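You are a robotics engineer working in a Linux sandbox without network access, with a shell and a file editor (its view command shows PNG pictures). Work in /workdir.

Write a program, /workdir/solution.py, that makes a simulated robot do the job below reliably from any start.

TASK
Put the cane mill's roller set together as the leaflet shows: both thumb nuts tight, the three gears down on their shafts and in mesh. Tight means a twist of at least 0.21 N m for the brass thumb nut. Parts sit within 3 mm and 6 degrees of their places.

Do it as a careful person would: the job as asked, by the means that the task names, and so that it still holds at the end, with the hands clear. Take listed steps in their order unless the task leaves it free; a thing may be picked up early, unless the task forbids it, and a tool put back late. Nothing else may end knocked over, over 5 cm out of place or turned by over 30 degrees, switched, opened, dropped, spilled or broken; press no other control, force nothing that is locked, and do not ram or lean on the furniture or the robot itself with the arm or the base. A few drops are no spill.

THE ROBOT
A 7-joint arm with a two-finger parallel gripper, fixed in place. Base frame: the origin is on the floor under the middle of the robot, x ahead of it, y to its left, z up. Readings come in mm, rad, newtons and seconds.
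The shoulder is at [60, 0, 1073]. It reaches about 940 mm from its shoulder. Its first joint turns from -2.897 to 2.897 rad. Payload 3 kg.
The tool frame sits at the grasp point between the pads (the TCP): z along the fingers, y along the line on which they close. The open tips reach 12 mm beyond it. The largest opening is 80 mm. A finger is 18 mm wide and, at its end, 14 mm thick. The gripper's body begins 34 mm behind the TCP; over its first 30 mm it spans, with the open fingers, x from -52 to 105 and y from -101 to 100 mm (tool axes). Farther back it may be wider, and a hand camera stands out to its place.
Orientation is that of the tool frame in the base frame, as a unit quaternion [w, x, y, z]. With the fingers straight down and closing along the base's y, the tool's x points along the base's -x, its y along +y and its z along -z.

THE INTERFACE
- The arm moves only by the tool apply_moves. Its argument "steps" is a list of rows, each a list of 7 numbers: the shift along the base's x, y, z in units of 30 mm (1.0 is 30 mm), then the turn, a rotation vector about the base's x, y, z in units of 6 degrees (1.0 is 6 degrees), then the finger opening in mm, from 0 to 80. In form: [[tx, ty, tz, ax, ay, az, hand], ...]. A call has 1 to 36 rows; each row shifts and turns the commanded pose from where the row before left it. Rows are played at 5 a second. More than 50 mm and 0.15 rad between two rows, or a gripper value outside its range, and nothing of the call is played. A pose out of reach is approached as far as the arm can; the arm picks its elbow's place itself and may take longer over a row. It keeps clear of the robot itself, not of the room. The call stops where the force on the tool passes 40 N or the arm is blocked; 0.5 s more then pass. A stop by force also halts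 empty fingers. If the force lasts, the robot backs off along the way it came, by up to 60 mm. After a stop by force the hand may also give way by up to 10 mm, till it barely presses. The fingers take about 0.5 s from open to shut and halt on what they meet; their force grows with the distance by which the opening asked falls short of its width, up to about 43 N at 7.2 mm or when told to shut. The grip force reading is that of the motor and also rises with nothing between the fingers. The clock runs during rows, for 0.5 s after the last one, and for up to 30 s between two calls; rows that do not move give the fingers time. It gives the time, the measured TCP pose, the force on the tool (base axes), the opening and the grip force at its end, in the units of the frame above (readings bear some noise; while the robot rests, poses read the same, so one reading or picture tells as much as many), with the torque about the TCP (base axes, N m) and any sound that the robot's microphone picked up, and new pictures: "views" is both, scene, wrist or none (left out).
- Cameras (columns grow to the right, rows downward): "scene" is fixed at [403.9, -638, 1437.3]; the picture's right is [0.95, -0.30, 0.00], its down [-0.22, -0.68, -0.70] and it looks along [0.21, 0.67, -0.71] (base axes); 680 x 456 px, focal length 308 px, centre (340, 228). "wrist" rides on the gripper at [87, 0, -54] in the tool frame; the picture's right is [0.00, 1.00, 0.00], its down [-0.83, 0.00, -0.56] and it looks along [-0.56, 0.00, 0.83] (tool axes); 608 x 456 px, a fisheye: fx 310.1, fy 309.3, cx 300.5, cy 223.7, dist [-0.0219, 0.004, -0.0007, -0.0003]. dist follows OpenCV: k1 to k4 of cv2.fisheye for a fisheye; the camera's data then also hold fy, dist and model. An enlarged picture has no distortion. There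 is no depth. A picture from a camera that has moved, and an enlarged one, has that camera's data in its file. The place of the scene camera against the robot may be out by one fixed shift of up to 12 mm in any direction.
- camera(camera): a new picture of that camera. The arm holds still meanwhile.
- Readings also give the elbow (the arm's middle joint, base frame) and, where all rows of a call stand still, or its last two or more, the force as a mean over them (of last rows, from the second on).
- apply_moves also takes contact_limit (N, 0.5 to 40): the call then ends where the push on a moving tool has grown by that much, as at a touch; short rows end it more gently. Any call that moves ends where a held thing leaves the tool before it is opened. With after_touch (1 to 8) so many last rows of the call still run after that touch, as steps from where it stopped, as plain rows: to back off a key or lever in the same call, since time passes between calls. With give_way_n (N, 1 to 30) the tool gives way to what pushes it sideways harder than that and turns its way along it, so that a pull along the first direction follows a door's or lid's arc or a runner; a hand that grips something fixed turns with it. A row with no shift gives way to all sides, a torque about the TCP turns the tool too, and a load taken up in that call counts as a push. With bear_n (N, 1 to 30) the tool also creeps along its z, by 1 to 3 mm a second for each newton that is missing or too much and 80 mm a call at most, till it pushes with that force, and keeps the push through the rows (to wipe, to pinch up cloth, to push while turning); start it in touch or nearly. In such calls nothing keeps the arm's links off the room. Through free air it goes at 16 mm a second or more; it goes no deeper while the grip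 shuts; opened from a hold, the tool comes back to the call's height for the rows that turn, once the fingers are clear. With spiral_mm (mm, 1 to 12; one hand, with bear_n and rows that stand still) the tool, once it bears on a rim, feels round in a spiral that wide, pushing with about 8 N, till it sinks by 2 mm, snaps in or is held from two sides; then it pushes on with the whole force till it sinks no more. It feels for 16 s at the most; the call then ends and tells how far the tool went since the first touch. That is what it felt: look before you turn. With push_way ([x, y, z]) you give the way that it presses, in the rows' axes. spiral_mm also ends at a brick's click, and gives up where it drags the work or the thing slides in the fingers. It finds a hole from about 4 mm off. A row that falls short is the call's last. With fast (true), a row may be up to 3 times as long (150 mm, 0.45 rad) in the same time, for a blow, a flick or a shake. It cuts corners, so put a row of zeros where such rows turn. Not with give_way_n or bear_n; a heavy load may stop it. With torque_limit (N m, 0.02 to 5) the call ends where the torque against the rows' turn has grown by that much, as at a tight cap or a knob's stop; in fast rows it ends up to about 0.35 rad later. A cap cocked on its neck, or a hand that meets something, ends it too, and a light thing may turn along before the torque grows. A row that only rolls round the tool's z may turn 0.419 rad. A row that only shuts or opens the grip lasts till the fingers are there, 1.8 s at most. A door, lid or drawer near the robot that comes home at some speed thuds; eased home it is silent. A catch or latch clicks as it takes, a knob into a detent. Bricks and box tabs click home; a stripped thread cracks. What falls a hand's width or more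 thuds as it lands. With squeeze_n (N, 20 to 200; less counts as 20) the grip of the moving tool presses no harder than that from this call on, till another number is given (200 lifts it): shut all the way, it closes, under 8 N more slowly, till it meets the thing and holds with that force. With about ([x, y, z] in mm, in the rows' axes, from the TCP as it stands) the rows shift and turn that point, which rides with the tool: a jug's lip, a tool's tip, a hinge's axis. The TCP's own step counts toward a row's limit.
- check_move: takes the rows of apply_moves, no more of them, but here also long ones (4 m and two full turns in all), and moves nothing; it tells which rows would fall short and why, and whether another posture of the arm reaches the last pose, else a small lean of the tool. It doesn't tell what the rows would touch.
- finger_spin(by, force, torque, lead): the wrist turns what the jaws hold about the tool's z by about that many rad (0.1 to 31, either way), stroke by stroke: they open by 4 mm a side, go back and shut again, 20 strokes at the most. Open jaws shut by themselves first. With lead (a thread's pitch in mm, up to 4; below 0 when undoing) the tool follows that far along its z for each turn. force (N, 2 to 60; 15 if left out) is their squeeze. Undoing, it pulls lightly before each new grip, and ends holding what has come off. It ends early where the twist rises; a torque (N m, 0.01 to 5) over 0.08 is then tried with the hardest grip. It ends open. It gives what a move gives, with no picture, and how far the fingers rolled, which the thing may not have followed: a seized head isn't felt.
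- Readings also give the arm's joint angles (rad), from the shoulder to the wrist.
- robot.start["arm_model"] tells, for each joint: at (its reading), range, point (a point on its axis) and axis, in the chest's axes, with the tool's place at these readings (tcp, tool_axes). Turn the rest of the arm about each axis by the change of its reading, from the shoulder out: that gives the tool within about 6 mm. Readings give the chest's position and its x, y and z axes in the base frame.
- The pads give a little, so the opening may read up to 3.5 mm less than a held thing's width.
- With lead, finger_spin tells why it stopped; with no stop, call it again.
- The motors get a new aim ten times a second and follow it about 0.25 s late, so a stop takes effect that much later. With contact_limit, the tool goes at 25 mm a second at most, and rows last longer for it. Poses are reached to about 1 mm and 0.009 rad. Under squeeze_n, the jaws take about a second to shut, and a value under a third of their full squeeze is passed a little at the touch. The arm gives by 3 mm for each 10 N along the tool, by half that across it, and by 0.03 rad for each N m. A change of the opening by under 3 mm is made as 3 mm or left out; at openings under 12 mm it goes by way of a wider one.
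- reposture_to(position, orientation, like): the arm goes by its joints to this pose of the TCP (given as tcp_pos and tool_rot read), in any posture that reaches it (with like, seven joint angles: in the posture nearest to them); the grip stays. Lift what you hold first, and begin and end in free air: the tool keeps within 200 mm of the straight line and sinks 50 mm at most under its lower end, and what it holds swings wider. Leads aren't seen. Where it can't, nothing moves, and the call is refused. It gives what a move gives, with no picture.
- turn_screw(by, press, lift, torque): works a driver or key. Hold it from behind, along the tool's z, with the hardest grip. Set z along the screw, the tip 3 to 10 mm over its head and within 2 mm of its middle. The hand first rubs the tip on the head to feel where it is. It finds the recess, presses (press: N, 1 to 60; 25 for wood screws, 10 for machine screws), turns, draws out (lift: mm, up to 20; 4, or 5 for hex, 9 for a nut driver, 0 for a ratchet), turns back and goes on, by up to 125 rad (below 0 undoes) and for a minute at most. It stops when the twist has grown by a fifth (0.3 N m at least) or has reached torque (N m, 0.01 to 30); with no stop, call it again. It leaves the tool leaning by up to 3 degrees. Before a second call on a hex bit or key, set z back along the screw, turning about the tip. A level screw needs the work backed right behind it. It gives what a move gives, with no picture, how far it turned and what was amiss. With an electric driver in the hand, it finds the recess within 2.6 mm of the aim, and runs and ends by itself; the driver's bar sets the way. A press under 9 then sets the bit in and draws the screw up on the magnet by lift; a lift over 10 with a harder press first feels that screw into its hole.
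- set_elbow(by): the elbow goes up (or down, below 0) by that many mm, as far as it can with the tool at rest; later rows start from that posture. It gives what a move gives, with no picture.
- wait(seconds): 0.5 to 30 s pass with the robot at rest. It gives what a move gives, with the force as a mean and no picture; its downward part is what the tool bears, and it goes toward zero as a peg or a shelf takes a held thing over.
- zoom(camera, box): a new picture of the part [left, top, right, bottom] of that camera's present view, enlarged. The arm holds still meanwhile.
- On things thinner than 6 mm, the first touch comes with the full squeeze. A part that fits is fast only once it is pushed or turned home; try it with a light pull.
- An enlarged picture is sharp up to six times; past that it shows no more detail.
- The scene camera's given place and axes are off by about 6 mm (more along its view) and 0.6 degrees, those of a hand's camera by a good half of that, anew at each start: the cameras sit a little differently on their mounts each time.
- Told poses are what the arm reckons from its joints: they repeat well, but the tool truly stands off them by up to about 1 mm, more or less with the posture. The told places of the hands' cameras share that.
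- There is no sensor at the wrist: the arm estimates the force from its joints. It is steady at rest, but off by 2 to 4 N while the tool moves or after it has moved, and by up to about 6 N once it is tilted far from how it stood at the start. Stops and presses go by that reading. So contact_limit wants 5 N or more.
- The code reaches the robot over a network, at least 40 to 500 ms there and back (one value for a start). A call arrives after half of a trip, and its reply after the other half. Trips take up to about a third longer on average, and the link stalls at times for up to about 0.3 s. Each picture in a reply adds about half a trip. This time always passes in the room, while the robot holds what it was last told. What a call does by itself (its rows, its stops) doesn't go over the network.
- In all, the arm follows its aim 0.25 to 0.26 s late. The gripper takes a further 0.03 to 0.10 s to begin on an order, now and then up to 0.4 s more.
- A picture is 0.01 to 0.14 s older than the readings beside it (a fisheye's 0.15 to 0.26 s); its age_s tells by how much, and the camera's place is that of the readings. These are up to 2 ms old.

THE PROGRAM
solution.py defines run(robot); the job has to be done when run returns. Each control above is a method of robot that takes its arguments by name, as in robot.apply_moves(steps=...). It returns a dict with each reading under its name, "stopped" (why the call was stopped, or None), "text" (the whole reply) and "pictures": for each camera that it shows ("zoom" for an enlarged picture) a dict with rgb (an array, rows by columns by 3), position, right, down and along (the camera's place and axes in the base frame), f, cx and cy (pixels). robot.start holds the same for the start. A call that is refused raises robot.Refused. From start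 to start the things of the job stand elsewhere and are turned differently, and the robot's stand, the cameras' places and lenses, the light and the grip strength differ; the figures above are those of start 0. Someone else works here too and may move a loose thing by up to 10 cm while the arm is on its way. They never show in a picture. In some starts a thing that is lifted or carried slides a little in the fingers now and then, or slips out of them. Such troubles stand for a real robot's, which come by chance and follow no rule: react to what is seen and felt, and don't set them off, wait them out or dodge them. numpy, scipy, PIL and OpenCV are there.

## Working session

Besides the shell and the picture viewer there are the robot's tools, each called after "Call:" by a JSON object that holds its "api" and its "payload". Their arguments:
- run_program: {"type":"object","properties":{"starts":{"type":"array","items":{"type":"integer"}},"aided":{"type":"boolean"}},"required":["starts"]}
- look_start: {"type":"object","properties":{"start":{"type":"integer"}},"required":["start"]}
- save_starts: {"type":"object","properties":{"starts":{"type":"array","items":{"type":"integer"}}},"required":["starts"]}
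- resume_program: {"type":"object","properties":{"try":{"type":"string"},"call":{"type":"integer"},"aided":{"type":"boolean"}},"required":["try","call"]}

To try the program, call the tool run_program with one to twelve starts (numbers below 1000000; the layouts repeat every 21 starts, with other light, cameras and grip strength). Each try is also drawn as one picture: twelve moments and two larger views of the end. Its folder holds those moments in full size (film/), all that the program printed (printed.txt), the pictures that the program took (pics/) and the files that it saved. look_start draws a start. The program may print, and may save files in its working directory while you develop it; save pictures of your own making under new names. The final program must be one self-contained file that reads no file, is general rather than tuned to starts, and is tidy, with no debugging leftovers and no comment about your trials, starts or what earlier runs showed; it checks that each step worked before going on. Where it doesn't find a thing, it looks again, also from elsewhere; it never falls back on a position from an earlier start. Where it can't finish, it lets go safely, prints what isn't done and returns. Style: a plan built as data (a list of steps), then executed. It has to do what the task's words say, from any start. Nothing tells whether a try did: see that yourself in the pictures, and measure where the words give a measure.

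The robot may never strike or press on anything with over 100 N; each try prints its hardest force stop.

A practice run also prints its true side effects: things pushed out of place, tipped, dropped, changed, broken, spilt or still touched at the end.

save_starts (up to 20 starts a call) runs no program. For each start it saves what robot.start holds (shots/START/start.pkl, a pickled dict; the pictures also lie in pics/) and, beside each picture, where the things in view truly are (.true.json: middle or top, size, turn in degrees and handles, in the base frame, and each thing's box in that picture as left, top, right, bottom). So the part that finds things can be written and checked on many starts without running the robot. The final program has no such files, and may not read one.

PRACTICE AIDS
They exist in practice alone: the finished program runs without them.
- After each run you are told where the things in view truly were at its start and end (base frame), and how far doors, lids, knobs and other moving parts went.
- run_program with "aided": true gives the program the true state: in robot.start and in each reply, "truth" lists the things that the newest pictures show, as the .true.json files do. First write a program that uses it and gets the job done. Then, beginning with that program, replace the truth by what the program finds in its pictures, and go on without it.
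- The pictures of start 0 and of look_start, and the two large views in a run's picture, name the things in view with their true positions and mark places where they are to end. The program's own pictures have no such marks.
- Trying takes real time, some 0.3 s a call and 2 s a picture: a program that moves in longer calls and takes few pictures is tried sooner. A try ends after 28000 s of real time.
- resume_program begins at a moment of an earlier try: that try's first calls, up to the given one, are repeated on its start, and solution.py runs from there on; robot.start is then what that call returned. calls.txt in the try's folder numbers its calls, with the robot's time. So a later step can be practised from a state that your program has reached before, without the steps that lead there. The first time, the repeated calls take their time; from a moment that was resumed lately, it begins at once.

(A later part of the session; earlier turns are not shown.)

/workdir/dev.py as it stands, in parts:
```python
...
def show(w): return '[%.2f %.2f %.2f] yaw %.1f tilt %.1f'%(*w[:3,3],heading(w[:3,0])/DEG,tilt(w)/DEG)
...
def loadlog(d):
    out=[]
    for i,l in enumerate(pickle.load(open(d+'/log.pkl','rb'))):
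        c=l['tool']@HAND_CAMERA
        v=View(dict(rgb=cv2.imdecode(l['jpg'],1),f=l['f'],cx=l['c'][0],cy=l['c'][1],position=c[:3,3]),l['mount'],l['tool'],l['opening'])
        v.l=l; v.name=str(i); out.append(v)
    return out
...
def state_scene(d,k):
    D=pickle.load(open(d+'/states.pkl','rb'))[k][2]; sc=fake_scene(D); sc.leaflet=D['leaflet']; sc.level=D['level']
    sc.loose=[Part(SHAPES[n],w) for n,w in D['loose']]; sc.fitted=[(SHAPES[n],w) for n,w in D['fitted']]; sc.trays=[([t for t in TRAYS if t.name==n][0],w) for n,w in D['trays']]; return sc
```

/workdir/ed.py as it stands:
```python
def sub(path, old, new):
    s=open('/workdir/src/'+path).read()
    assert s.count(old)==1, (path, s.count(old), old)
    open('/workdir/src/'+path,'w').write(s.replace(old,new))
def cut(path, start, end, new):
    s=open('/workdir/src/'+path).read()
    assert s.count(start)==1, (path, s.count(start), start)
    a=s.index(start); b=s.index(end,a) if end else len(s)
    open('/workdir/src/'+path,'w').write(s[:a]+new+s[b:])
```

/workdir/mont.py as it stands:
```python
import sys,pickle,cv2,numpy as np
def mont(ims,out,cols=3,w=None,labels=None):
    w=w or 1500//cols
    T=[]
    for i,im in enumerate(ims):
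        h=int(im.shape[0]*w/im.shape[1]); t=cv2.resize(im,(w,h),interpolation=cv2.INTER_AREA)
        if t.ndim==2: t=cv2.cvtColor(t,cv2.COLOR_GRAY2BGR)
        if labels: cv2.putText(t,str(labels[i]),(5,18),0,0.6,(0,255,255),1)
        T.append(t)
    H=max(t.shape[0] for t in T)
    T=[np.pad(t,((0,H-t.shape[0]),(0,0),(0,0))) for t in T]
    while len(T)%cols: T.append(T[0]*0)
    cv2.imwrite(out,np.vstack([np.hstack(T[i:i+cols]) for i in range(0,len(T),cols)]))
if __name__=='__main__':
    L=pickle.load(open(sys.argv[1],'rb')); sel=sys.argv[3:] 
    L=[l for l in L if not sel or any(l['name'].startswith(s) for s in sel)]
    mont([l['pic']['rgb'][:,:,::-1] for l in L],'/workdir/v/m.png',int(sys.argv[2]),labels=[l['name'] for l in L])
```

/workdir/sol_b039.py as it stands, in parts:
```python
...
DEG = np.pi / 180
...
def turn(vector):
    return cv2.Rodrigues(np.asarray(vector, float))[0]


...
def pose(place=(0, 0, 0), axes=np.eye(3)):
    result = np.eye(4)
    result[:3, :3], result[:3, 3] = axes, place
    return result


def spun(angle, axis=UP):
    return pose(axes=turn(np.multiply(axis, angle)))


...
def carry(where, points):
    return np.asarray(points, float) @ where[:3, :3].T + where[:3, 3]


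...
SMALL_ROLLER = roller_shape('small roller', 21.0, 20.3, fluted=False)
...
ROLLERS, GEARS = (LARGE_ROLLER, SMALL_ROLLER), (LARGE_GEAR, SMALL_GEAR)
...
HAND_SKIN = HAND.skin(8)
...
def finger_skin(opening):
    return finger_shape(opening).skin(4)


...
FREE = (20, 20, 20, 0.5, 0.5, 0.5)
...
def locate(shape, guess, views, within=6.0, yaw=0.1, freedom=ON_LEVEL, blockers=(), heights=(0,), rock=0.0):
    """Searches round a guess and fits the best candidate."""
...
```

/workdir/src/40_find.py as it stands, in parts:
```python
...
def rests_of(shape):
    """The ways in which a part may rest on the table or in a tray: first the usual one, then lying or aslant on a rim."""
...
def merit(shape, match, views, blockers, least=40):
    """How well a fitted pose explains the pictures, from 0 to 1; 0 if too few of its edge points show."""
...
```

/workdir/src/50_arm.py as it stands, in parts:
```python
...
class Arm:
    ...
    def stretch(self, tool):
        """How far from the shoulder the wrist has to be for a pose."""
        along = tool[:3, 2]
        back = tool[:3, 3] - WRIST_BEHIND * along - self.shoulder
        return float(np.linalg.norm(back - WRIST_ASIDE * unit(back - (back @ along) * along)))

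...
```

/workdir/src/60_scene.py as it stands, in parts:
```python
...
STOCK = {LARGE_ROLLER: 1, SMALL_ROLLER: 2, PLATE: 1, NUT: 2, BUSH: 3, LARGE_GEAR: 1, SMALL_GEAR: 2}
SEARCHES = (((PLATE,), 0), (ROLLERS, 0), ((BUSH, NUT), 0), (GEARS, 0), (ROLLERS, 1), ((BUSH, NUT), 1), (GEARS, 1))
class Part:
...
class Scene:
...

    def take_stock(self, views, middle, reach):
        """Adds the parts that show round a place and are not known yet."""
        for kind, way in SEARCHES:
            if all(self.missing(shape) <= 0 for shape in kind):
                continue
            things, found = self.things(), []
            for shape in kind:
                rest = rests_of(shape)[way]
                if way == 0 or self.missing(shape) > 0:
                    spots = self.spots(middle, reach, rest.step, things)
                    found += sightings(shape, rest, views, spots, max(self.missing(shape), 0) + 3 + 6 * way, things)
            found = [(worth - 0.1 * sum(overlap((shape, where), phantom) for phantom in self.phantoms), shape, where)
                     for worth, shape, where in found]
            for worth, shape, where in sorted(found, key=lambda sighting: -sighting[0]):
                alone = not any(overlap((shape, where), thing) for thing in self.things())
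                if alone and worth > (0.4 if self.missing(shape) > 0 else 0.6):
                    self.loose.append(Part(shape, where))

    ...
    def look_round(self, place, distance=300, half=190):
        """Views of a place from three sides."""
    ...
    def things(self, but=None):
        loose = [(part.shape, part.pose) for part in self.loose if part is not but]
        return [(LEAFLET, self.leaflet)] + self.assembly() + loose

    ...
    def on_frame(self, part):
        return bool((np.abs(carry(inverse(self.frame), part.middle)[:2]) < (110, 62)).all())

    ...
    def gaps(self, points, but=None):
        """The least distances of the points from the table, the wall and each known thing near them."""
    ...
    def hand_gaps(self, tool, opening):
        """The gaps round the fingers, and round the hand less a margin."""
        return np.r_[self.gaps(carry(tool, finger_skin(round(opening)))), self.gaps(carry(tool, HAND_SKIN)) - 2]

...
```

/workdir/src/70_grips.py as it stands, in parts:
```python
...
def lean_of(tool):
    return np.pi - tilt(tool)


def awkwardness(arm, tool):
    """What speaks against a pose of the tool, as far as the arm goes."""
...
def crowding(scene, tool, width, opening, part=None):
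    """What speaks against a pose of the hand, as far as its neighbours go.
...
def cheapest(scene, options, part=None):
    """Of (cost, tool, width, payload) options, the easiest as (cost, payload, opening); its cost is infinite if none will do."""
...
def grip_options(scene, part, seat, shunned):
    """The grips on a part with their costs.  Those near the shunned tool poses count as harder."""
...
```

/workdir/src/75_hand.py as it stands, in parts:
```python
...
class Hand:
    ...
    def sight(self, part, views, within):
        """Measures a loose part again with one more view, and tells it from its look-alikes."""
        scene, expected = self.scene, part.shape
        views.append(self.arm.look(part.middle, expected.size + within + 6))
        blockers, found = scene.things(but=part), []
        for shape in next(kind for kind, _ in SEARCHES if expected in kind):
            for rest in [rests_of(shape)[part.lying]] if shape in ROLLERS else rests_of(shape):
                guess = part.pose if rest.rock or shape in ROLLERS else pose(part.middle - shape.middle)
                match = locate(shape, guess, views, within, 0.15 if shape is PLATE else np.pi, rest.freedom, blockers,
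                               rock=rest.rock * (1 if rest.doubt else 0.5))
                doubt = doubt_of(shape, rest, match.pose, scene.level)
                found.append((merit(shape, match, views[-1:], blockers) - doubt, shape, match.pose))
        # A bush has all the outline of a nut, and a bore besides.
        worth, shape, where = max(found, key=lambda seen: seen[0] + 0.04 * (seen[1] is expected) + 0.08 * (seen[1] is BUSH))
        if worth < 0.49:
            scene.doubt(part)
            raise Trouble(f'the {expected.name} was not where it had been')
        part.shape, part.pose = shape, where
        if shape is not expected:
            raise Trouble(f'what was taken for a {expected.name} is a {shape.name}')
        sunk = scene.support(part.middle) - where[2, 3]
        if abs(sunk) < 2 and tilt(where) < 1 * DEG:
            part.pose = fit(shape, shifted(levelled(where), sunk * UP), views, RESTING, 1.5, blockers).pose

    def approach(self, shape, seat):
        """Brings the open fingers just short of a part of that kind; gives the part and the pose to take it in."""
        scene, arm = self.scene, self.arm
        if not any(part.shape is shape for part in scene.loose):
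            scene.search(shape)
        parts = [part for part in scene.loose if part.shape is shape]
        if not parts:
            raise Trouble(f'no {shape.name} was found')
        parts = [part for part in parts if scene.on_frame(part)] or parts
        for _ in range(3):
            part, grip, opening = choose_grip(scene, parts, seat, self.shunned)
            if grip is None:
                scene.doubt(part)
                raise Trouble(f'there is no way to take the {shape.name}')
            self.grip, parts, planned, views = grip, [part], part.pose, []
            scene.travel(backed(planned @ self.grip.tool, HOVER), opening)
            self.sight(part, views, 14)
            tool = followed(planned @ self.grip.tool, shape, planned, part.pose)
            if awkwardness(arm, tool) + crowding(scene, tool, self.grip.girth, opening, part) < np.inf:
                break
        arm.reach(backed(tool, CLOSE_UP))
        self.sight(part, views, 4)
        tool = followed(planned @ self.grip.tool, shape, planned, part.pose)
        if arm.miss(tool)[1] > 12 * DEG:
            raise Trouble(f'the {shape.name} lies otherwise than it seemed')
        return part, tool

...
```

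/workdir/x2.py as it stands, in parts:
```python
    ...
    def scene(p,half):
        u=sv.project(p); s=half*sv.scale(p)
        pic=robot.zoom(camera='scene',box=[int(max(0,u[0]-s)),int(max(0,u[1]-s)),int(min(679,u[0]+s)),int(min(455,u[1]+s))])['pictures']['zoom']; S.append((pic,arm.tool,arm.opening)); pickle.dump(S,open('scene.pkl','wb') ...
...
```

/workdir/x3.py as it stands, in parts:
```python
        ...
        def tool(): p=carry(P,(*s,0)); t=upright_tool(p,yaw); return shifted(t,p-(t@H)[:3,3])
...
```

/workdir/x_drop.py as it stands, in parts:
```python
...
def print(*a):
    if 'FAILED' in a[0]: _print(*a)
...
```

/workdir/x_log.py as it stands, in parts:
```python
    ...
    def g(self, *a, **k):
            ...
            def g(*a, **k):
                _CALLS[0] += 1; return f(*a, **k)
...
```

```bash
cd /workdir && export OMP_NUM_THREADS=1 OPENBLAS_NUM_THREADS=1 && cut -c1-220 runs/041_start315/log.txt | sed -n '30,75p'; echo; cut -c1-220 runs/041_start311/log.txt | sed -n '1,50p'
```

```text
t188 v33 play {'contact_limit': 9} [652.7  10.6 875.7] F[-1.3  0.4 -2.2] op13.9 g28  
t188 v33 lower to 17.0: [ 0.44  0.06 16.47]
t189 v34 measure [ 0.46  0.57 97.36] slant 0.1 moved 0.13 m0.65,0.66
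t192 v34 play {'contact_limit': 6.5} [652.4  10.8 860.3] F[-1.8  0.8  0. ] op13.9 g28  TOUCH
t192 v34 lower to -3.5: [0.09 0.38 1.09]
t194 v34 play {'contact_limit': 8} [652.5  10.5 860.2] F[-2.3  0.5 -1.3] op13.9 g28  TOUCH
t194 v34 lower to -9.0: [0.11 0.46 0.99]
t198 v35 confirm [-0.01  0.03 -0.43] tilt 0.7 m0.76
t198 v35 carry_out ===== first small roller done; call 114 cpu 63 rss 345 dq 1
t206 v36 sight small roller [809.19 439.05 781.24] yaw -27.2 tilt 110.4 m0.56,0.57
t224 v39 search small roller missing 0 ['[807.16 436.18 781.43] yaw -54.9 tilt 105.3']
t224 v39 approach TROUBLE there is no way to take the small roller m0.06,0.11
t243 v39 play {'contact_limit': 20} [ 709.4  399.7 1023.1] F[-2.1  1.9  2.5] op79.7 g0  
t243 v39 recover 
t247 v40 sight small roller [809.35 439.08 781.09] yaw -30.0 tilt 110.0 m0.56,0.56
t251 v41 sight TROUBLE what was taken for a small roller is a large roller m0.59,0.52
t257 v41 play {'contact_limit': 20} [783.2 455.2 864.5] F[-2.4 -0.7  0.8] op61.9 g0  
t257 v41 recover 
t408 v76 search small roller missing 1 []
t408 v76 approach TROUBLE no small roller was found m0.16,0.18
t440 v76 play {'contact_limit': 20} [ 681.2 -455.4 1015.1] F[-1.   1.2  0.4] op79.7 g0  
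t440 v76 recover 
t593 v111 search small roller missing 1 []
t593 v111 approach TROUBLE no small roller was found m0.19,0.24
t627 v111 play {'contact_limit': 20} [ 684.9  450.6 1014.1] F[ 0.1  2.2 -0.1] op79.7 g0  
t627 v111 recover 
t780 v146 search small roller missing 1 []
t780 v146 approach TROUBLE no small roller was found m0.19,0.15
t813 v146 play {'contact_limit': 20} [ 680.9 -455.7 1014.2] F[-1.1  2.5  0.4] op79.7 g0  
t813 v146 recover 
t964 v181 search small roller missing 1 []
t964 v181 approach TROUBLE no small roller was found m0.21,0.25
t996 v181 play {'contact_limit': 20} [ 684.7  450.7 1014.6] F[-0.5  0.6 -0.5] op79.7 g0  
t996 v181 recover 
t1116 EXTRA ['out of reach, approached as far as the arm can: row 3 (row 3: joint 1 at its end (1 is at the shoulder); short by 9.0 mm and 0.0 rad)'] ['stopped', 'text', 'out of reach, approached as far as the arm can', 
t1117 EXTRA ['out of reach, approached as far as the arm can: row 1 (row 1: joint 1 at its end (1 is at the shoulder); short by 28.0 mm and 0.017 rad)'] ['stopped', 'text', 'out of reach, approached as far as the arm can
t1118 EXTRA ['out of reach, approached as far as the arm can: row 1 (row 1: joint 1 at its end (1 is at the shoulder); short by 28.0 mm and 0.017 rad)'] ['stopped', 'text', 'out of reach, approached as far as the arm can
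t1118 v207 search TROUBLE the arm fell short of a pose m0.27,0.25
t1122 EXTRA ['out of reach, approached as far as the arm can: row 4 (row 4: joint 1 at its end (1 is at the shoulder); short by 9.0 mm and 0.0 rad)'] ['stopped', 'text', 'out of reach, approached as far as the arm can', 
t1122 v207 play {'contact_limit': 20} [570.  430.3 997.2] F[-1.7  0.7 -0.7] op79.7 g0  
t1123 EXTRA ['out of reach, approached as far as the arm can: row 1 (row 1: joint 1 at its end (1 is at the shoulder); short by 10.0 mm and 0.0 rad)'] ['stopped', 'text', 'out of reach, approached as far as the arm can',
t1128 v207 reposture [0.337, -0.278, 0.009, 2.197, 0.003, 1.22, -0.009](0.6953658605920401, 0.005550902854350903)
t1128 v207 recover 
t1282 v242 search small roller missing 1 []
t1282 v242 approach TROUBLE no small roller was found m0.21,0.18
t1282 v242 carry_out TROUBLE second small roller did not work out m

t68 v18 carry_out ===== find the frame and the parts done; call 50 cpu 50 rss 334 dq -10 missing {}
t103 v19 sight large roller [558.63 129.17 739.92] yaw -13.4 tilt 0.0 m0.65,0.40
t105 v20 sight large roller [558.85 129.26 739.89] yaw -13.6 tilt 0.0 m0.62,0.42
t105 v20 approach lean0 tw18 d428 lasting True op28
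t107 v20 play {'contact_limit': 10} [558.5 129.5 836.9] F[-0.7  0.9  1.4] op27.6 g0  
t109 v20 play {'squeeze_n': 200} [558.6 129.4 837.1] F[-0.4  0.4  1.6] op13.9 g26  
t111 v21 measure [-0.01  0.13 96.87] slant 0.1 moved 0.37 m0.53,0.58
t117 v22 follow_frame [773.41 62.82 739.92] yaw -161.9 tilt 0.0 sh0.97
t117 v23 measure [-0.    0.22 96.89] slant 0.1 moved 0.09 m0.50,0.51
t122 v24 measure [-0.    0.24 96.9 ] slant 0.1 moved 0.03 m0.50,0.54
t124 v24 play {'contact_limit': 9} [779.8  44.3 875.7] F[-0.4  0.3 -5.4] op13.9 g26  
t124 v24 lower to 17.0: [ 0.1   0.52 16.58]
t126 v25 measure [-0.    0.33 96.89] slant 0.1 moved 0.08 m0.51,0.55
t129 v25 play {'contact_limit': 6.5} [779.8  43.8 860. ] F[-0.4  0.3 -4.5] op13.9 g26  TOUCH
t129 v25 lower to -3.5: [0.07 0.1  0.89]
t131 v25 play {'contact_limit': 8} [779.7  43.8 859.9] F[-0.5  0.9 -4.9] op13.9 g26  TOUCH
t131 v25 lower to -9.0: [-0.03  0.1   0.79]
t134 v26 confirm [-0.02  0.   -0.35] tilt 0.8 m0.67
t134 v26 carry_out ===== large roller done; call 77 cpu 53 rss 334 dq 1
t143 v27 sight small roller [784.46 477.76 743.93] yaw -21.0 tilt 0.0 m0.32,0.75
t147 v28 sight small roller [784.50 477.81 743.97] yaw -21.0 tilt 0.0 m0.30,0.70
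t147 v28 approach lean25 tw17 d706 lasting True op28
t149 v28 play {'contact_limit': 10} [783.5 476.9 844. ] F[ 1.1 -0.3  0.5] op27.9 g0  
t151 v28 play {'squeeze_n': 200} [783.4 476.9 843.7] F[2.1 1.1 0.7] op13.8 g26  
t153 v29 measure [40.46 -0.06 90.86] slant 24.8 moved 0.28 m0.68,0.71
t156 v29 play {} [763.6 364.3 888.7] F[0.5 1.5 0.1] op0.0 g20  stopped in row 5: the held thing left the tool; the commanded pose is now the measured one
t156 v29 follow_frame TROUBLE the arm was stopped: stopped in row 5: the held thing left the tool; the commanded pose is now the measured one m
t158 EXTRA ['heard: thud, thud'] ['stopped', 'text', 'heard', 'pictures']
t162 v29 play {'contact_limit': 20} [763.3 364.4 933.9] F[ 0.1  1.5 -1.1] op22.0 g0  
t331 v67 search small roller missing 1 ['[675.86 517.10 758.58] yaw -171.8 tilt 90.0']
t331 v67 recover 
t368 v68 sight small roller [675.54 518.96 762.24] yaw 135.0 tilt 96.1 m0.53,0.70
t372 v69 sight small roller [675.77 515.60 764.51] yaw -178.4 tilt 92.0 m0.54,0.76
t375 v70 sight small roller [675.53 517.49 760.69] yaw -162.5 tilt 89.7 m0.27,0.68
t375 v70 approach lean22 tw60 d700 lasting False op56
t378 v70 play {'contact_limit': 10} [669.6 553.6 761.4] F[ 0.4 -1.1 -0.5] op56.0 g0  
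t379 v70 play {'squeeze_n': 200} [669.6 553.6 761.7] F[ 0.2 -0.6 -0.9] op41.6 g26  
t383 v71 measure [ 34.07   0.12 -13.35] slant 111.2 moved 1.03 m0.81,0.78
t392 v72 measure [ 34.39   0.15 -12.54] slant 111.2 moved 0.87 m0.72,0.72
t395 v72 play {'contact_limit': 6.5} [574.7 -27.9 761.8] F[-0.9  0.5 -2.4] op41.6 g26  TOUCH
t395 v72 lower to -9.0: [0.32 0.64 0.56]
t398 v72 set_down 
t401 v73 sight small roller [539.23 -38.76 756.24] yaw -62.8 tilt 87.5 m0.35,0.64
t404 v74 sight small roller [538.50 -39.59 761.12] yaw -60.2 tilt 89.8 m0.27,0.67
t404 v74 approach lean3 tw30 d489 lasting True op28
t407 v74 play {'contact_limit': 10} [622.1   8.3 764.6] F[-1.2 -0.9 -0.9] op27.6 g0  
t408 v74 play {'squeeze_n': 200} [621.9   8.6 764.3] F[-0.9 -0.6 -0.9] op13.7 g26  
t409 v74 play {'squeeze_n': 20} [622.    8.5 764.3] F[-1.6 -0.5 -0.9] op13.7 g26  
t413 v75 measure [73.88 -0.01 64.96] slant 49.7 moved 65.99 m0.11,0.58
t417 v76 measure [70.68  0.11 68.03] slant 47.6 moved 4.43 m0.44,0.60
```

View /workdir/runs/041_start315/film.png

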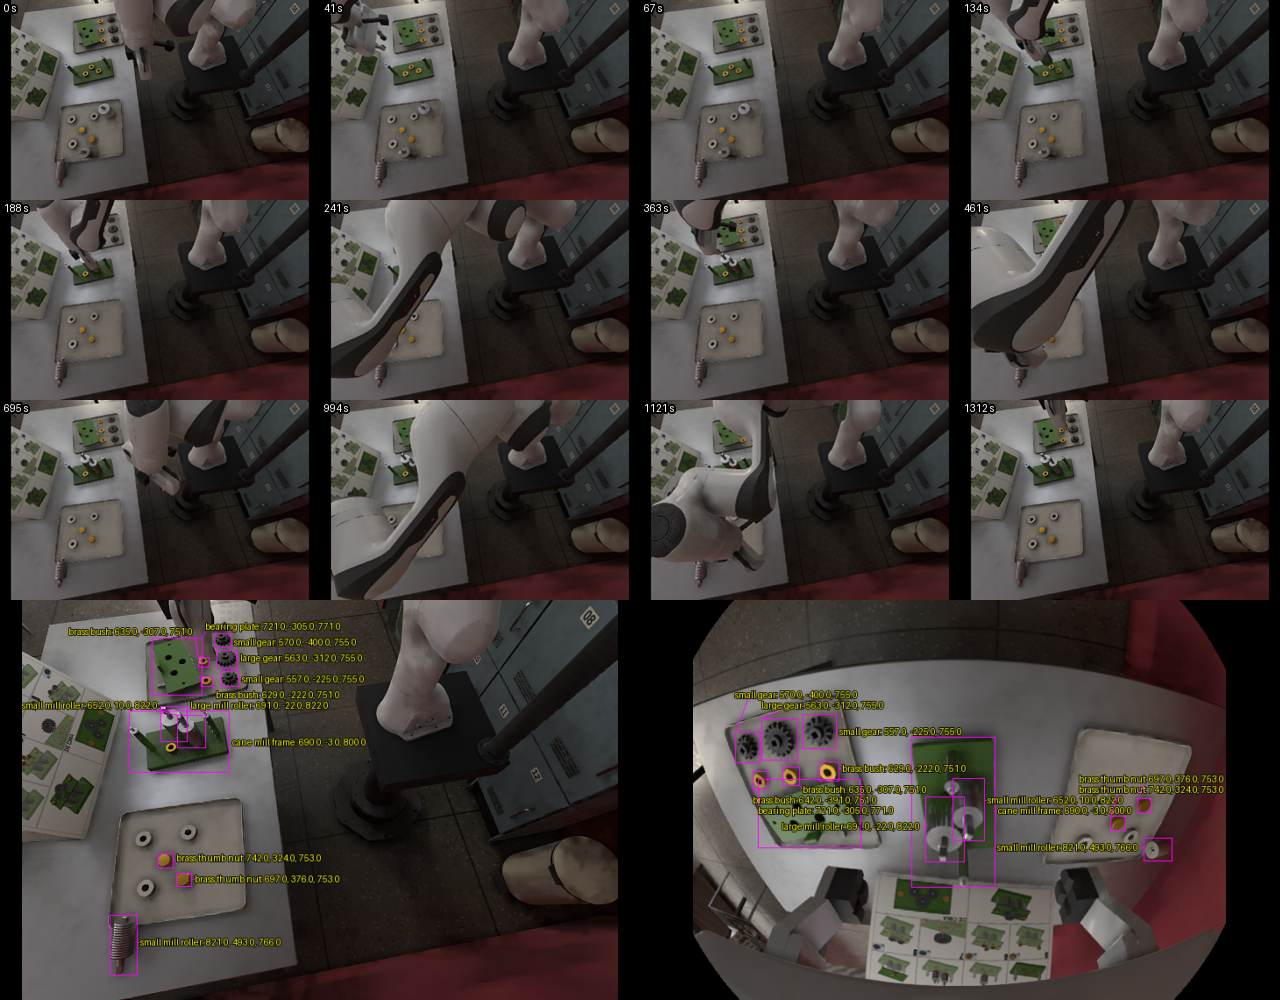

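```bash
cd /workdir && export OMP_NUM_THREADS=1 OPENBLAS_NUM_THREADS=1 && cat vw.py && python vw.py runs/041_start315 3 36 37 38 39 40 41
```

```text
"vw.py rundir cols idx... : logged views with their last fits"
from dev import *
V=loadlog(sys.argv[1]); idx=[]
for a in sys.argv[3:]:
    idx+=list(range(int(a.split(':')[0]),int(a.split(':')[1] or len(V)))) if ':' in a else [int(a)]
ims=[];lab=[]
for i in idx:
    v=V[i]; F={}
    for n,w,s,_ in v.l['fits']:
        if n in SHAPES: F[(n,tuple((w[:2,3]/25).round()))]=(SHAPES[n],w,s)
    ims.append(overlay(v,[f[:2] for f in F.values()][-6:])); lab.append('%d t%d '%(i,v.l['clock'])+' '.join('%.2f'%f[2] for f in list(F.values())[-6:]))
c=int(sys.argv[2]); mont(ims,'/workdir/v/m.png',c,min(608,1400//c),lab)
```

View /workdir/v/m.png

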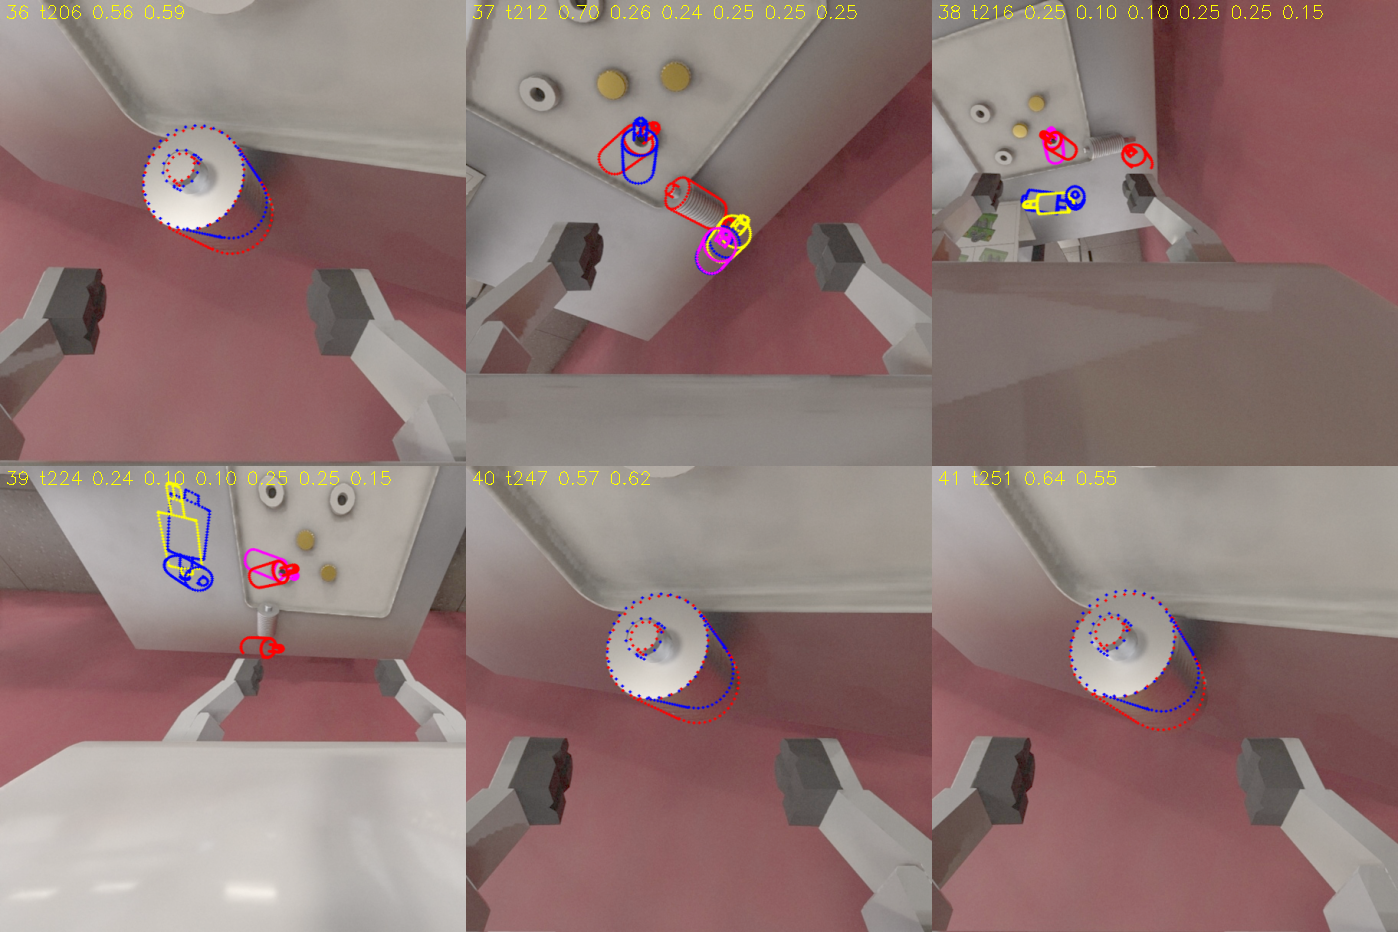

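```bash
cd /workdir && export OMP_NUM_THREADS=1 OPENBLAS_NUM_THREADS=1 && ls runs | grep -E "start(0|21|42|63|84|105|210|315)$" | tr '\n' ' '; for d in runs/*_start{21,42,63,210}; do echo $d; grep -m6 "sight small\|lasting False" $d/log.txt | cut -c1-150; done; cat > c39.py <<'E'
from dev import *
d='runs/041_start315'; V=loadlog(d); sc=state_scene(d,2)
p=[p for p in sc.loose if p.shape is SMALL_ROLLER][0]; print('survey',show(p.pose),p.middle)
bl=sc.things(but=p)
def opts(p):
    O=list(grip_options(sc,p,sc.frame,[]))
    ok=[(c+awkwardness(sc.arm,t),t,w,g) for c,t,w,g in O]; ok=[o for o in ok if o[0]<np.inf]
    good=[(c+crowding(sc,t,w,w+7,p),t,w,g) for c,t,w,g in ok]; good=sorted([o for o in good if o[0]<np.inf],key=lambda o:o[0])
    return len(ok),len(good),[(round(float(c),1),round(g.tool[2,3]),round(lean_of(t)/DEG),round(sc.arm.stretch(t)),round(float(sc.hand_gaps(t,w+7).min()),1)) for c,t,w,g in good[:5]]
print(opts(p))
for idx in ([40],[40,41],[37,40],[37,38,39,40],[37,38,39,40,41],[39,40,41]):
    views=[V[i] for i in idx]
    for sh in ROLLERS:
        m=locate(sh,p.pose,views,14,np.pi,FREE,bl,rock=6*DEG); q=Part(sh,m.pose)
        print(idx,sh.name,show(m.pose),q.middle,round(merit(sh,m,views[-1:],bl),2),opts(q) if sh is SMALL_ROLLER else '')
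E
python c39.py
```

```text
008_start0 017_start0 018_start0 023_start21 034_start42 037_start63 040_start210 041_start315 runs/023_start21
runs/034_start42
t166 v27 sight small roller [693.66 435.14 743.38] yaw 2.4 tilt 0.0 m0.72
t172 v28 sight small roller [693.63 435.06 743.40] yaw 2.6 tilt 0.0 m0.73
t214 v35 sight small roller [808.11 437.81 781.43] yaw -157.5 tilt 106.0 m0.69
t218 v36 sight small roller [808.01 437.75 781.59] yaw -166.1 tilt 105.9 m0.76
t218 v36 approach lean36 tw36 d713 lasting False op62
t247 v39 sight small roller [498.60 89.38 756.42] yaw 121.0 tilt 87.5 m0.60
runs/037_start63
t175 v31 sight small roller [694.34 433.31 743.37] yaw 2.1 tilt 0.0 m0.35,0.74
t178 v32 sight small roller [694.36 433.45 743.39] yaw 2.5 tilt 0.0 m0.34,0.75
t218 v39 sight small roller [808.03 435.32 781.59] yaw 162.7 tilt 105.4 m0.61,0.69
t222 v40 sight small roller [808.70 435.77 781.57] yaw 163.3 tilt 105.6 m0.19,0.73
t222 v40 approach lean36 tw36 d713 lasting False op62
t245 v43 sight small roller [574.01 305.30 759.94] yaw 120.9 tilt 87.3 m0.24,0.55
runs/040_start210
t136 v27 sight small roller [693.67 434.84 743.67] yaw 2.2 tilt 0.0 m0.40,0.73
t140 v28 sight small roller [693.72 434.98 743.69] yaw 2.0 tilt 0.0 m0.40,0.72
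t175 v35 sight small roller [808.06 436.87 782.11] yaw -119.2 tilt 106.0 m0.58,0.66
t178 v36 sight small roller [807.57 436.55 782.46] yaw -147.5 tilt 105.8 m0.32,0.71
t178 v36 approach lean31 tw34 d718 lasting False op62
t301 v53 sight small roller [571.42 307.20 763.47] yaw 108.6 tilt 88.5 m0.35,0.56
survey [807.41 436.24 782.06] yaw -61.9 tilt 105.9 [820.22 491.23 765.85]
(82, 2, [(26.2, 24, 37, 711, 1.0), (28.0, 25, 33, 719, 1.4)])
[40] large roller [830.24 460.80 765.77] yaw -42.1 tilt 104.6 [840.73 516.65 750.84] 0.58 
[40] small roller [806.23 436.64 783.33] yaw -63.5 tilt 113.5 [830.74 484.57 759.81] 0.55 (33, 0, [])
[40, 41] large roller [831.54 458.99 765.36] yaw -67.6 tilt 103.9 [840.3  515.3  751.07] 0.49 
[40, 41] small roller [808.02 436.52 782.12] yaw -45.6 tilt 106.0 [820.39 491.58 765.81] 0.64 (84, 0, [])
[37, 40] large roller [830.84 462.10 765.42] yaw -18.3 tilt 107.1 [843.8  516.71 748.05] 0.41 
[37, 40] small roller [806.63 436.08 783.14] yaw -63.8 tilt 106.7 [819.91 490.72 766.11] 0.63 (87, 0, [])
[37, 38, 39, 40] large roller [812.29 435.68 775.99] yaw -25.4 tilt 106.2 [825.61 490.48 759.53] 0.25 
[37, 38, 39, 40] small roller [807.78 436.09 781.92] yaw -57.3 tilt 105.8 [820.27 491.18 765.78] 0.62 (83, 0, [])
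[37, 38, 39, 40, 41] large roller [807.68 437.84 782.22] yaw -52.8 tilt 112.4 [823.18 489.87 759.76] 0.26 
[37, 38, 39, 40, 41] small roller [807.64 436.14 782.13] yaw -57.0 tilt 105.8 [820.19 491.21 765.97] 0.62 (83, 0, [])
[39, 40, 41] large roller [827.81 457.31 767.81] yaw -24.2 tilt 106.2 [841.14 512.09 751.3 ] 0.45 
[39, 40, 41] small roller [806.55 436.17 783.06] yaw -47.9 tilt 106.3 [819.88 490.9  766.38] 0.66 (85, 0, [])grep: runs/023_start21/log.txt: No such file or directory
```

```bash
cd /workdir && export OMP_NUM_THREADS=1 OPENBLAS_NUM_THREADS=1 && cat > c40.py <<'E'
from dev import *
for d in ('runs/041_start315','runs/037_start63','runs/040_start210'):
    sc=state_scene(d,2)
    p=[p for p in sc.loose if p.shape is SMALL_ROLLER][0]; print(d,'survey',show(p.pose),p.middle,'wall',sc.wall,show(sc.corner),[show(w) for _,w in sc.trays])
    O=list(grip_options(sc,p,sc.frame,[]))
    ok=[(c+awkwardness(sc.arm,t),t,w,g) for c,t,w,g in O]; ok=sorted([o for o in ok if o[0]<np.inf],key=lambda o:o[0])
    for c,t,w,g in ok[:22]:
        print(round(c,1),'h',round(g.tool[2,3]),'girth',round(w),'lean',round(lean_of(t)/DEG),'d',round(sc.arm.stretch(t)),'fing',sc.gaps(carry(t,finger_skin(round(w+7)))).round(1),'shut',sc.gaps(carry(t,finger_skin(round(w))),but=p).min().round(1),'hand',sc.gaps(carry(t,HAND_SKIN)).round(0),round(crowding(sc,t,w,w+7,p),1),round(crowding(sc,t,w,w+14,p),1))
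E
python c40.py | cut -c1-170 | head -48
```

```text
runs/041_start315 survey [807.41 436.24 782.06] yaw -61.9 tilt 105.9 [820.22 491.23 765.85] wall -140.0 [460.15 597.11 739.29] yaw -90.1 tilt 0.1 ['[706.66 322.50 739.43]
16.6 h 24 girth 42 lean 39 d 709 fing [  5.  262.9   3.9   0.    1. ] shut 0.0 hand [ -1. 231.  36.  29.  11.   0.   0.] inf inf
16.7 h 24 girth 42 lean 35 d 712 fing [  5.6 263.6   3.9   0.    1.5] shut 0.0 hand [  3. 216.  39.  37.  10.   1.   0.] inf inf
16.9 h 25 girth 42 lean 42 d 709 fing [  2.5 265.3   3.9   0.    0. ] shut 0.0 hand [-10. 201.  43.  37.  11.   0.   0.] inf inf
17.0 h 36 girth 42 lean 45 d 713 fing [ -2.  252.4   3.9   0.    3.6] shut 0.0 hand [-19. 220.  41.  22.   3.   0.   0.] inf inf
17.1 h 24 girth 42 lean 43 d 706 fing [  1.8 264.4   3.9   0.    0. ] shut 0.0 hand [-13. 216.  41.  27.  10.   0.   0.] inf inf
17.2 h 24 girth 42 lean 43 d 707 fing [  4.6 262.3   3.9   0.    0.9] shut 0.0 hand [ -4. 248.  34.  19.  11.   0.   0.] inf inf
17.3 h 36 girth 42 lean 48 d 713 fing [ -2.4 251.9   3.9   0.    2.4] shut -0.1 hand [-22. 236.  29.  13.   3.   0.   0.] inf inf
17.4 h 36 girth 42 lean 43 d 715 fing [ -1.5 253.1   3.9   0.    4.8] shut 0.0 hand [-16. 204.  44.  30.   4.   0.   0.] inf inf
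17.5 h 24 girth 42 lean 45 d 704 fing [  1.3 263.7   3.9   0.    0. ] shut 0.0 hand [-16. 231.  39.  17.  11.   0.   0.] inf inf
17.5 h 24 girth 42 lean 38 d 713 fing [  9.2 260.1   3.9   0.    6. ] shut 0.0 hand [  4. 248.  29.  33.  11.   0.   0.] inf inf
17.5 h 36 girth 42 lean 51 d 713 fing [ -4.2 250.8   3.9   0.    0. ] shut -1.5 hand [-29. 205.  44.  14.   4.   0.   0.] inf inf
17.8 h 36 girth 42 lean 43 d 715 fing [  1.3 251.1   3.9   0.    8.1] shut 0.0 hand [ -8. 236.  36.  27.   3.   0.   0.] inf inf
17.9 h 37 girth 42 lean 51 d 714 fing [ -3.6 251.7   3.9   0.    0.6] shut -0.9 hand [-27. 191.  47.  22.   5.   0.   0.] inf inf
17.9 h 24 girth 42 lean 48 d 704 fing [  0.8 263.2   3.9   0.    0. ] shut 0.0 hand [-19. 247.  27.   6.  11.   0.   0.] inf inf
17.9 h 25 girth 42 lean 51 d 709 fing [ -0.5 262.    3.9   0.    0. ] shut 0.0 hand [-25. 188.  45.  30.  11.   0.   0.] inf inf
18.0 h 25 girth 42 lean 51 d 705 fing [ -0.3 262.9   3.9   0.    0. ] shut 0.0 hand [-24. 202.  44.  21.  11.   0.   0.] inf inf
18.2 h 24 girth 42 lean 51 d 704 fing [ -0.9 262.1   3.9   0.    0. ] shut 0.0 hand [-26. 217.  42.  13.  10.   0.   0.] inf inf
18.4 h 36 girth 42 lean 39 d 717 fing [  1.7 251.6   3.9   0.4   8.4] shut 0.4 hand [ -4. 220.  39.  37.   3.   0.   0.] inf inf
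18.8 h 24 girth 42 lean 33 d 717 fing [  9.7 260.6   3.9   0.    5.9] shut 0.0 hand [ 16. 233.  33.  41.  11.   5.  12.] inf inf
19.0 h 25 girth 42 lean 41 d 716 fing [  3.2 264.9   3.9   0.    0. ] shut 0.0 hand [ -8. 187.  45.  45.  11.   0.   0.] inf inf
19.4 h 24 girth 48 lean 37 d 711 fing [  5.8 248.6   1.    5.9  11.6] shut 4.9 hand [  6. 210.  24.  32.  10.   5.   8.] 6.8 3.1
19.4 h 24 girth 48 lean 35 d 712 fing [ 11.  246.4   0.9   9.1  15.9] shut 8.2 hand [  6. 219.  21.  29.  10.   1.   2.] inf inf
runs/037_start63 survey [807.96 436.49 781.42] yaw 112.1 tilt 106.4 [820.97 491.37 765.  ] wall -135.0 [461.31 596.94 738.81] yaw -90.1 tilt 0.0 ['[707.51 321.39 738.75] 
16.8 h 24 girth 42 lean 37 d 711 fing [  5.3 257.    3.9   0.    2. ] shut 0.0 hand [  2. 225.  34.  31.  11.   0.   0.] inf inf
16.9 h 24 girth 42 lean 41 d 708 fing [  1.9 259.4   3.9   0.    0. ] shut 0.0 hand [-10. 209.  39.  29.  10.   0.   0.] inf inf
17.0 h 24 girth 42 lean 41 d 709 fing [  4.8 256.4   3.9   0.    2.6] shut 0.0 hand [ -1. 241.  31.  22.  11.   0.   0.] inf inf
17.2 h 24 girth 42 lean 44 d 706 fing [  1.3 258.6   3.9   0.    0. ] shut 0.0 hand [-13. 224.  37.  19.  11.   0.   0.] inf inf
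17.4 h 25 girth 42 lean 40 d 712 fing [  2.6 260.2   3.9   0.    0. ] shut 0.0 hand [ -7. 194.  41.  39.  11.   0.   0.] inf inf
17.7 h 36 girth 42 lean 44 d 715 fing [ -2.  247.4   3.9   0.    4.9] shut 0.0 hand [-16. 213.  39.  25.   3.   0.   0.] inf inf
17.7 h 24 girth 42 lean 47 d 705 fing [  0.9 258.1   3.9   0.    0. ] shut 0.0 hand [-16. 240.  28.   8.  11.   0.   0.] inf inf
17.7 h 36 girth 42 lean 47 d 714 fing [ -2.5 246.9   3.9   0.    3.5] shut -0.2 hand [-20. 229.  30.  16.   3.   0.   0.] inf inf
17.7 h 25 girth 42 lean 49 d 707 fing [ -0.4 257.8   3.9   0.    0. ] shut 0.0 hand [-22. 195.  42.  25.  11.   0.   0.] inf inf
17.9 h 36 girth 42 lean 49 d 714 fing [ -4.4 245.7   3.9   0.    0.7] shut -1.8 hand [-27. 198.  43.  17.   4.   0.   0.] inf inf
17.9 h 24 girth 42 lean 49 d 705 fing [ -1.  256.9   3.9   0.    0. ] shut 0.0 hand [-24. 209.  41.  17.  10.   0.   0.] inf inf
18.1 h 24 girth 42 lean 34 d 715 fing [  5.9 257.7   3.9   0.    2.5] shut 0.0 hand [  6. 209.  37.  40.  10.   0.   3.] inf inf
18.1 h 36 girth 42 lean 51 d 714 fing [ -4.9 245.    3.9   0.    0. ] shut -2.3 hand [-30. 214.  35.   9.   3.   0.   0.] inf inf
18.2 h 24 girth 42 lean 51 d 705 fing [ -1.6 256.2   3.9   0.    0. ] shut 0.0 hand [-26. 225.  31.   8.  11.   0.   0.] inf inf
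18.2 h 25 girth 42 lean 49 d 712 fing [ -0.5 256.6   3.9   0.    0. ] shut 0.0 hand [-22. 181.  44.  34.  11.   0.   0.] inf inf
18.7 h 36 girth 42 lean 41 d 717 fing [ -1.5 248.1   3.9   0.    6.3] shut 0.0 hand [-13. 198.  43.  34.   4.   0.   0.] inf inf
18.8 h 37 girth 42 lean 49 d 716 fing [ -3.8 246.6   3.9   0.    1.7] shut -1.1 hand [-25. 184.  46.  26.   5.   0.   0.] inf inf
18.9 h 24 girth 42 lean 37 d 716 fing [  9.7 254.1   3.9   0.9   7.8] shut 0.9 hand [  4. 242.  27.  36.  11.   0.   1.] inf inf
19.2 h 36 girth 42 lean 41 d 718 fing [  1.5 245.2   3.9   1.    9.7] shut 1.4 hand [ -5. 230.  34.  30.   3.   0.   0.] inf inf
19.5 h 24 girth 48 lean 40 d 709 fing [ 11.2 240.    0.9  11.3  18.2] shut 10.3 hand [ -5. 217.  13.  27.  11.   0.   0.] inf inf
19.5 h 24 girth 48 lean 40 d 708 fing [  5.8 242.5   0.9   7.6  13.8] shut 7.0 hand [  2. 217.  17.  31.  10.   0.   0.] inf inf
19.9 h 24 girth 48 lean 44 d 708 fing [  1.2 245.2   1.    4.8   9.8] shut 3.2 hand [ -8. 204.  20.  32.  10.   0.   5.] inf inf
runs/040_start210 survey [804.85 436.44 783.19] yaw -57.8 tilt 106.2 [817.66 491.33 766.61] wall -135.0 [458.81 595.79 739.25] yaw -90.0 tilt 0.0 ['[705.15 322.87 739.64]
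16.3 h 24 girth 42 lean 37 d 708 fing [  5.5 258.    3.9   0.    1.5] shut 0.0 hand [  0. 209.  39.  35.  10.   0.   0.] inf inf
```

```bash
cd /workdir && export OMP_NUM_THREADS=1 OPENBLAS_NUM_THREADS=1 && cat > c41.py <<'E'
from dev import *
import time
rng=np.random.default_rng(0)
def jig(w,mm,deg,c): return pose(c)@pose(rng.normal(size=3)*mm,turn(rng.normal(size=3)*deg*DEG))@pose(-c)@w
for d in ('runs/041_start315','runs/037_start63','runs/040_start210'):
    out=[]; t0=time.time()
    for k in range(8):
        sc=state_scene(d,2)
        p=[p for p in sc.loose if p.shape is SMALL_ROLLER][0]; p.pose=jig(p.pose,0.8,0.6,p.middle)@spun(rng.uniform(0,6))
        c,g,op=cheapest(sc,list(grip_options(sc,p,sc.frame,[])),p)
        out.append('none' if g is None else '%.0f h%d sk%d d%d r%.1f'%(c,g.tool[2,3],g.girth-g.width,sc.arm.stretch(p.pose@g.tool),sc.hand_gaps(p.pose@g.tool,op).min()))
    print(d,out,'%.1fs'%((time.time()-t0)/8))
E
python c41.py
```

```text
runs/041_start315 ['23 h24 sk5 d718 r4.3', '21 h24 sk5 d712 r4.3', '24 h24 sk5 d718 r4.4', '22 h24 sk5 d717 r4.3', '23 h24 sk5 d711 r3.1', '21 h24 sk5 d711 r4.3', '25 h24 sk5 d712 r1.9', '22 h24 sk5 d713 r4.2'] 0.5s
runs/037_start63 ['22 h24 sk5 d715 r4.3', '26 h24 sk5 d719 r3.1', '22 h24 sk5 d712 r3.7', '22 h24 sk5 d716 r4.3', '22 h24 sk5 d717 r4.3', '23 h24 sk5 d718 r4.3', '21 h24 sk5 d713 r4.3', '25 h24 sk5 d718 r3.7'] 0.4s
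runs/040_start210 ['21 h24 sk5 d715 r4.3', '20 h24 sk5 d713 r4.3', '22 h24 sk5 d716 r4.6', '20 h24 sk5 d709 r4.3', '20 h24 sk5 d711 r4.3', '20 h24 sk5 d710 r4.3', '19 h24 sk5 d710 r4.3', '20 h24 sk5 d713 r4.3'] 0.4s
```

```bash
cd /workdir && export OMP_NUM_THREADS=1 OPENBLAS_NUM_THREADS=1 && python - <<'E'
from ed import *
sub('60_scene.py','''    def take_stock(self, views, middle, reach):''','''    def unfitted(self, kind):
        """The shapes of a kind of which a part has yet to be fitted."""
        return [shape for shape in kind if sum(other is shape for other, _ in self.fitted) < STOCK[shape]]

    def take_stock(self, views, middle, reach):''')
sub('60_scene.py','''            for shape in kind:
                rest = rests_of(shape)[way]''','''            for shape in self.unfitted(kind):
                rest = rests_of(shape)[way]''')
sub('75_hand.py','''        for shape in next(kind for kind, _ in SEARCHES if expected in kind):''','''        for shape in scene.unfitted(next(kind for kind, _ in SEARCHES if expected in kind)):''')
sub('75_hand.py','''        parts = [part for part in parts if scene.on_frame(part)] or parts
''','''        parts, views = [part for part in parts if scene.on_frame(part)] or parts, []
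''')
sub('75_hand.py','''            self.grip, parts, planned, views = grip, [part], part.pose, []
''','''            self.grip, parts, planned = grip, [part], part.pose
            if part.lying and not views:
                # From the pose to take it in, a lying roller may show end on, which tells little of its slope.
                views = scene.look_round(part.middle, 260, 110)
''')
E
for s in 310 312 313 314 316 317 318 319; do echo "== $s"; grep -n "TROUBLE\|40 N\|passed\|force\|heard\|EXTRA\|stir" runs/041_start$s/log.txt | cut -c1-200; done
```

```text
== 310
184:t649 v82 stir 2.2
207:t698 v90 stir 2.2
217:t733 v96 sight TROUBLE the bush was not where it had been m0.85,0.55
283:t911 v124 follow_frame TROUBLE the arm was stopped: stopped in row 8: the held thing left the tool; the commanded pose is now the measured one m
== 312
178:t562 v77 stir 2.2
220:t646 v93 stir 2.2
== 313
201:t654 v84 play {'contact_limit': 10} [698.8  64.6 875.2] F[-0.4 -0.5  2. ] op19.9 g0  stopped in row 8: the force on the tool passed its limit at 40 N (the readings are from af
== 314
186:t621 v84 play {'contact_limit': 10} [532.4 459.2 875.3] F[-1.9  0.1  1.7] op20.5 g0  stopped in row 8: the force on the tool passed its limit at 40 N (the readings are from af
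204:t657 v92 stir 2.2
210:t663 v92 stir 2.2
== 316
3:t119 v22 sight TROUBLE the large roller was not where it had been m0.17,0.15
173:t632 v79 stir 2.2
196:t678 v87 stir 2.2
== 317
169:t605 v73 stir 2.2
213:t696 v89 stir 2.2
== 318
235:t719 v104 stir 2.2
239:t724 v104 stir 3.0
243:t727 v104 stir 3.8
== 319
49:t213 v42 sight TROUBLE the small roller was not where it had been m0.12,0.09
205:t649 v89 stir 2.2
211:t655 v89 stir 2.2
232:t697 v97 stir 2.2
241:t726 v102 sight TROUBLE the bush was not where it had been m0.84,0.56
259:t762 v109 stir 2.2
265:t768 v109 stir 2.2
```

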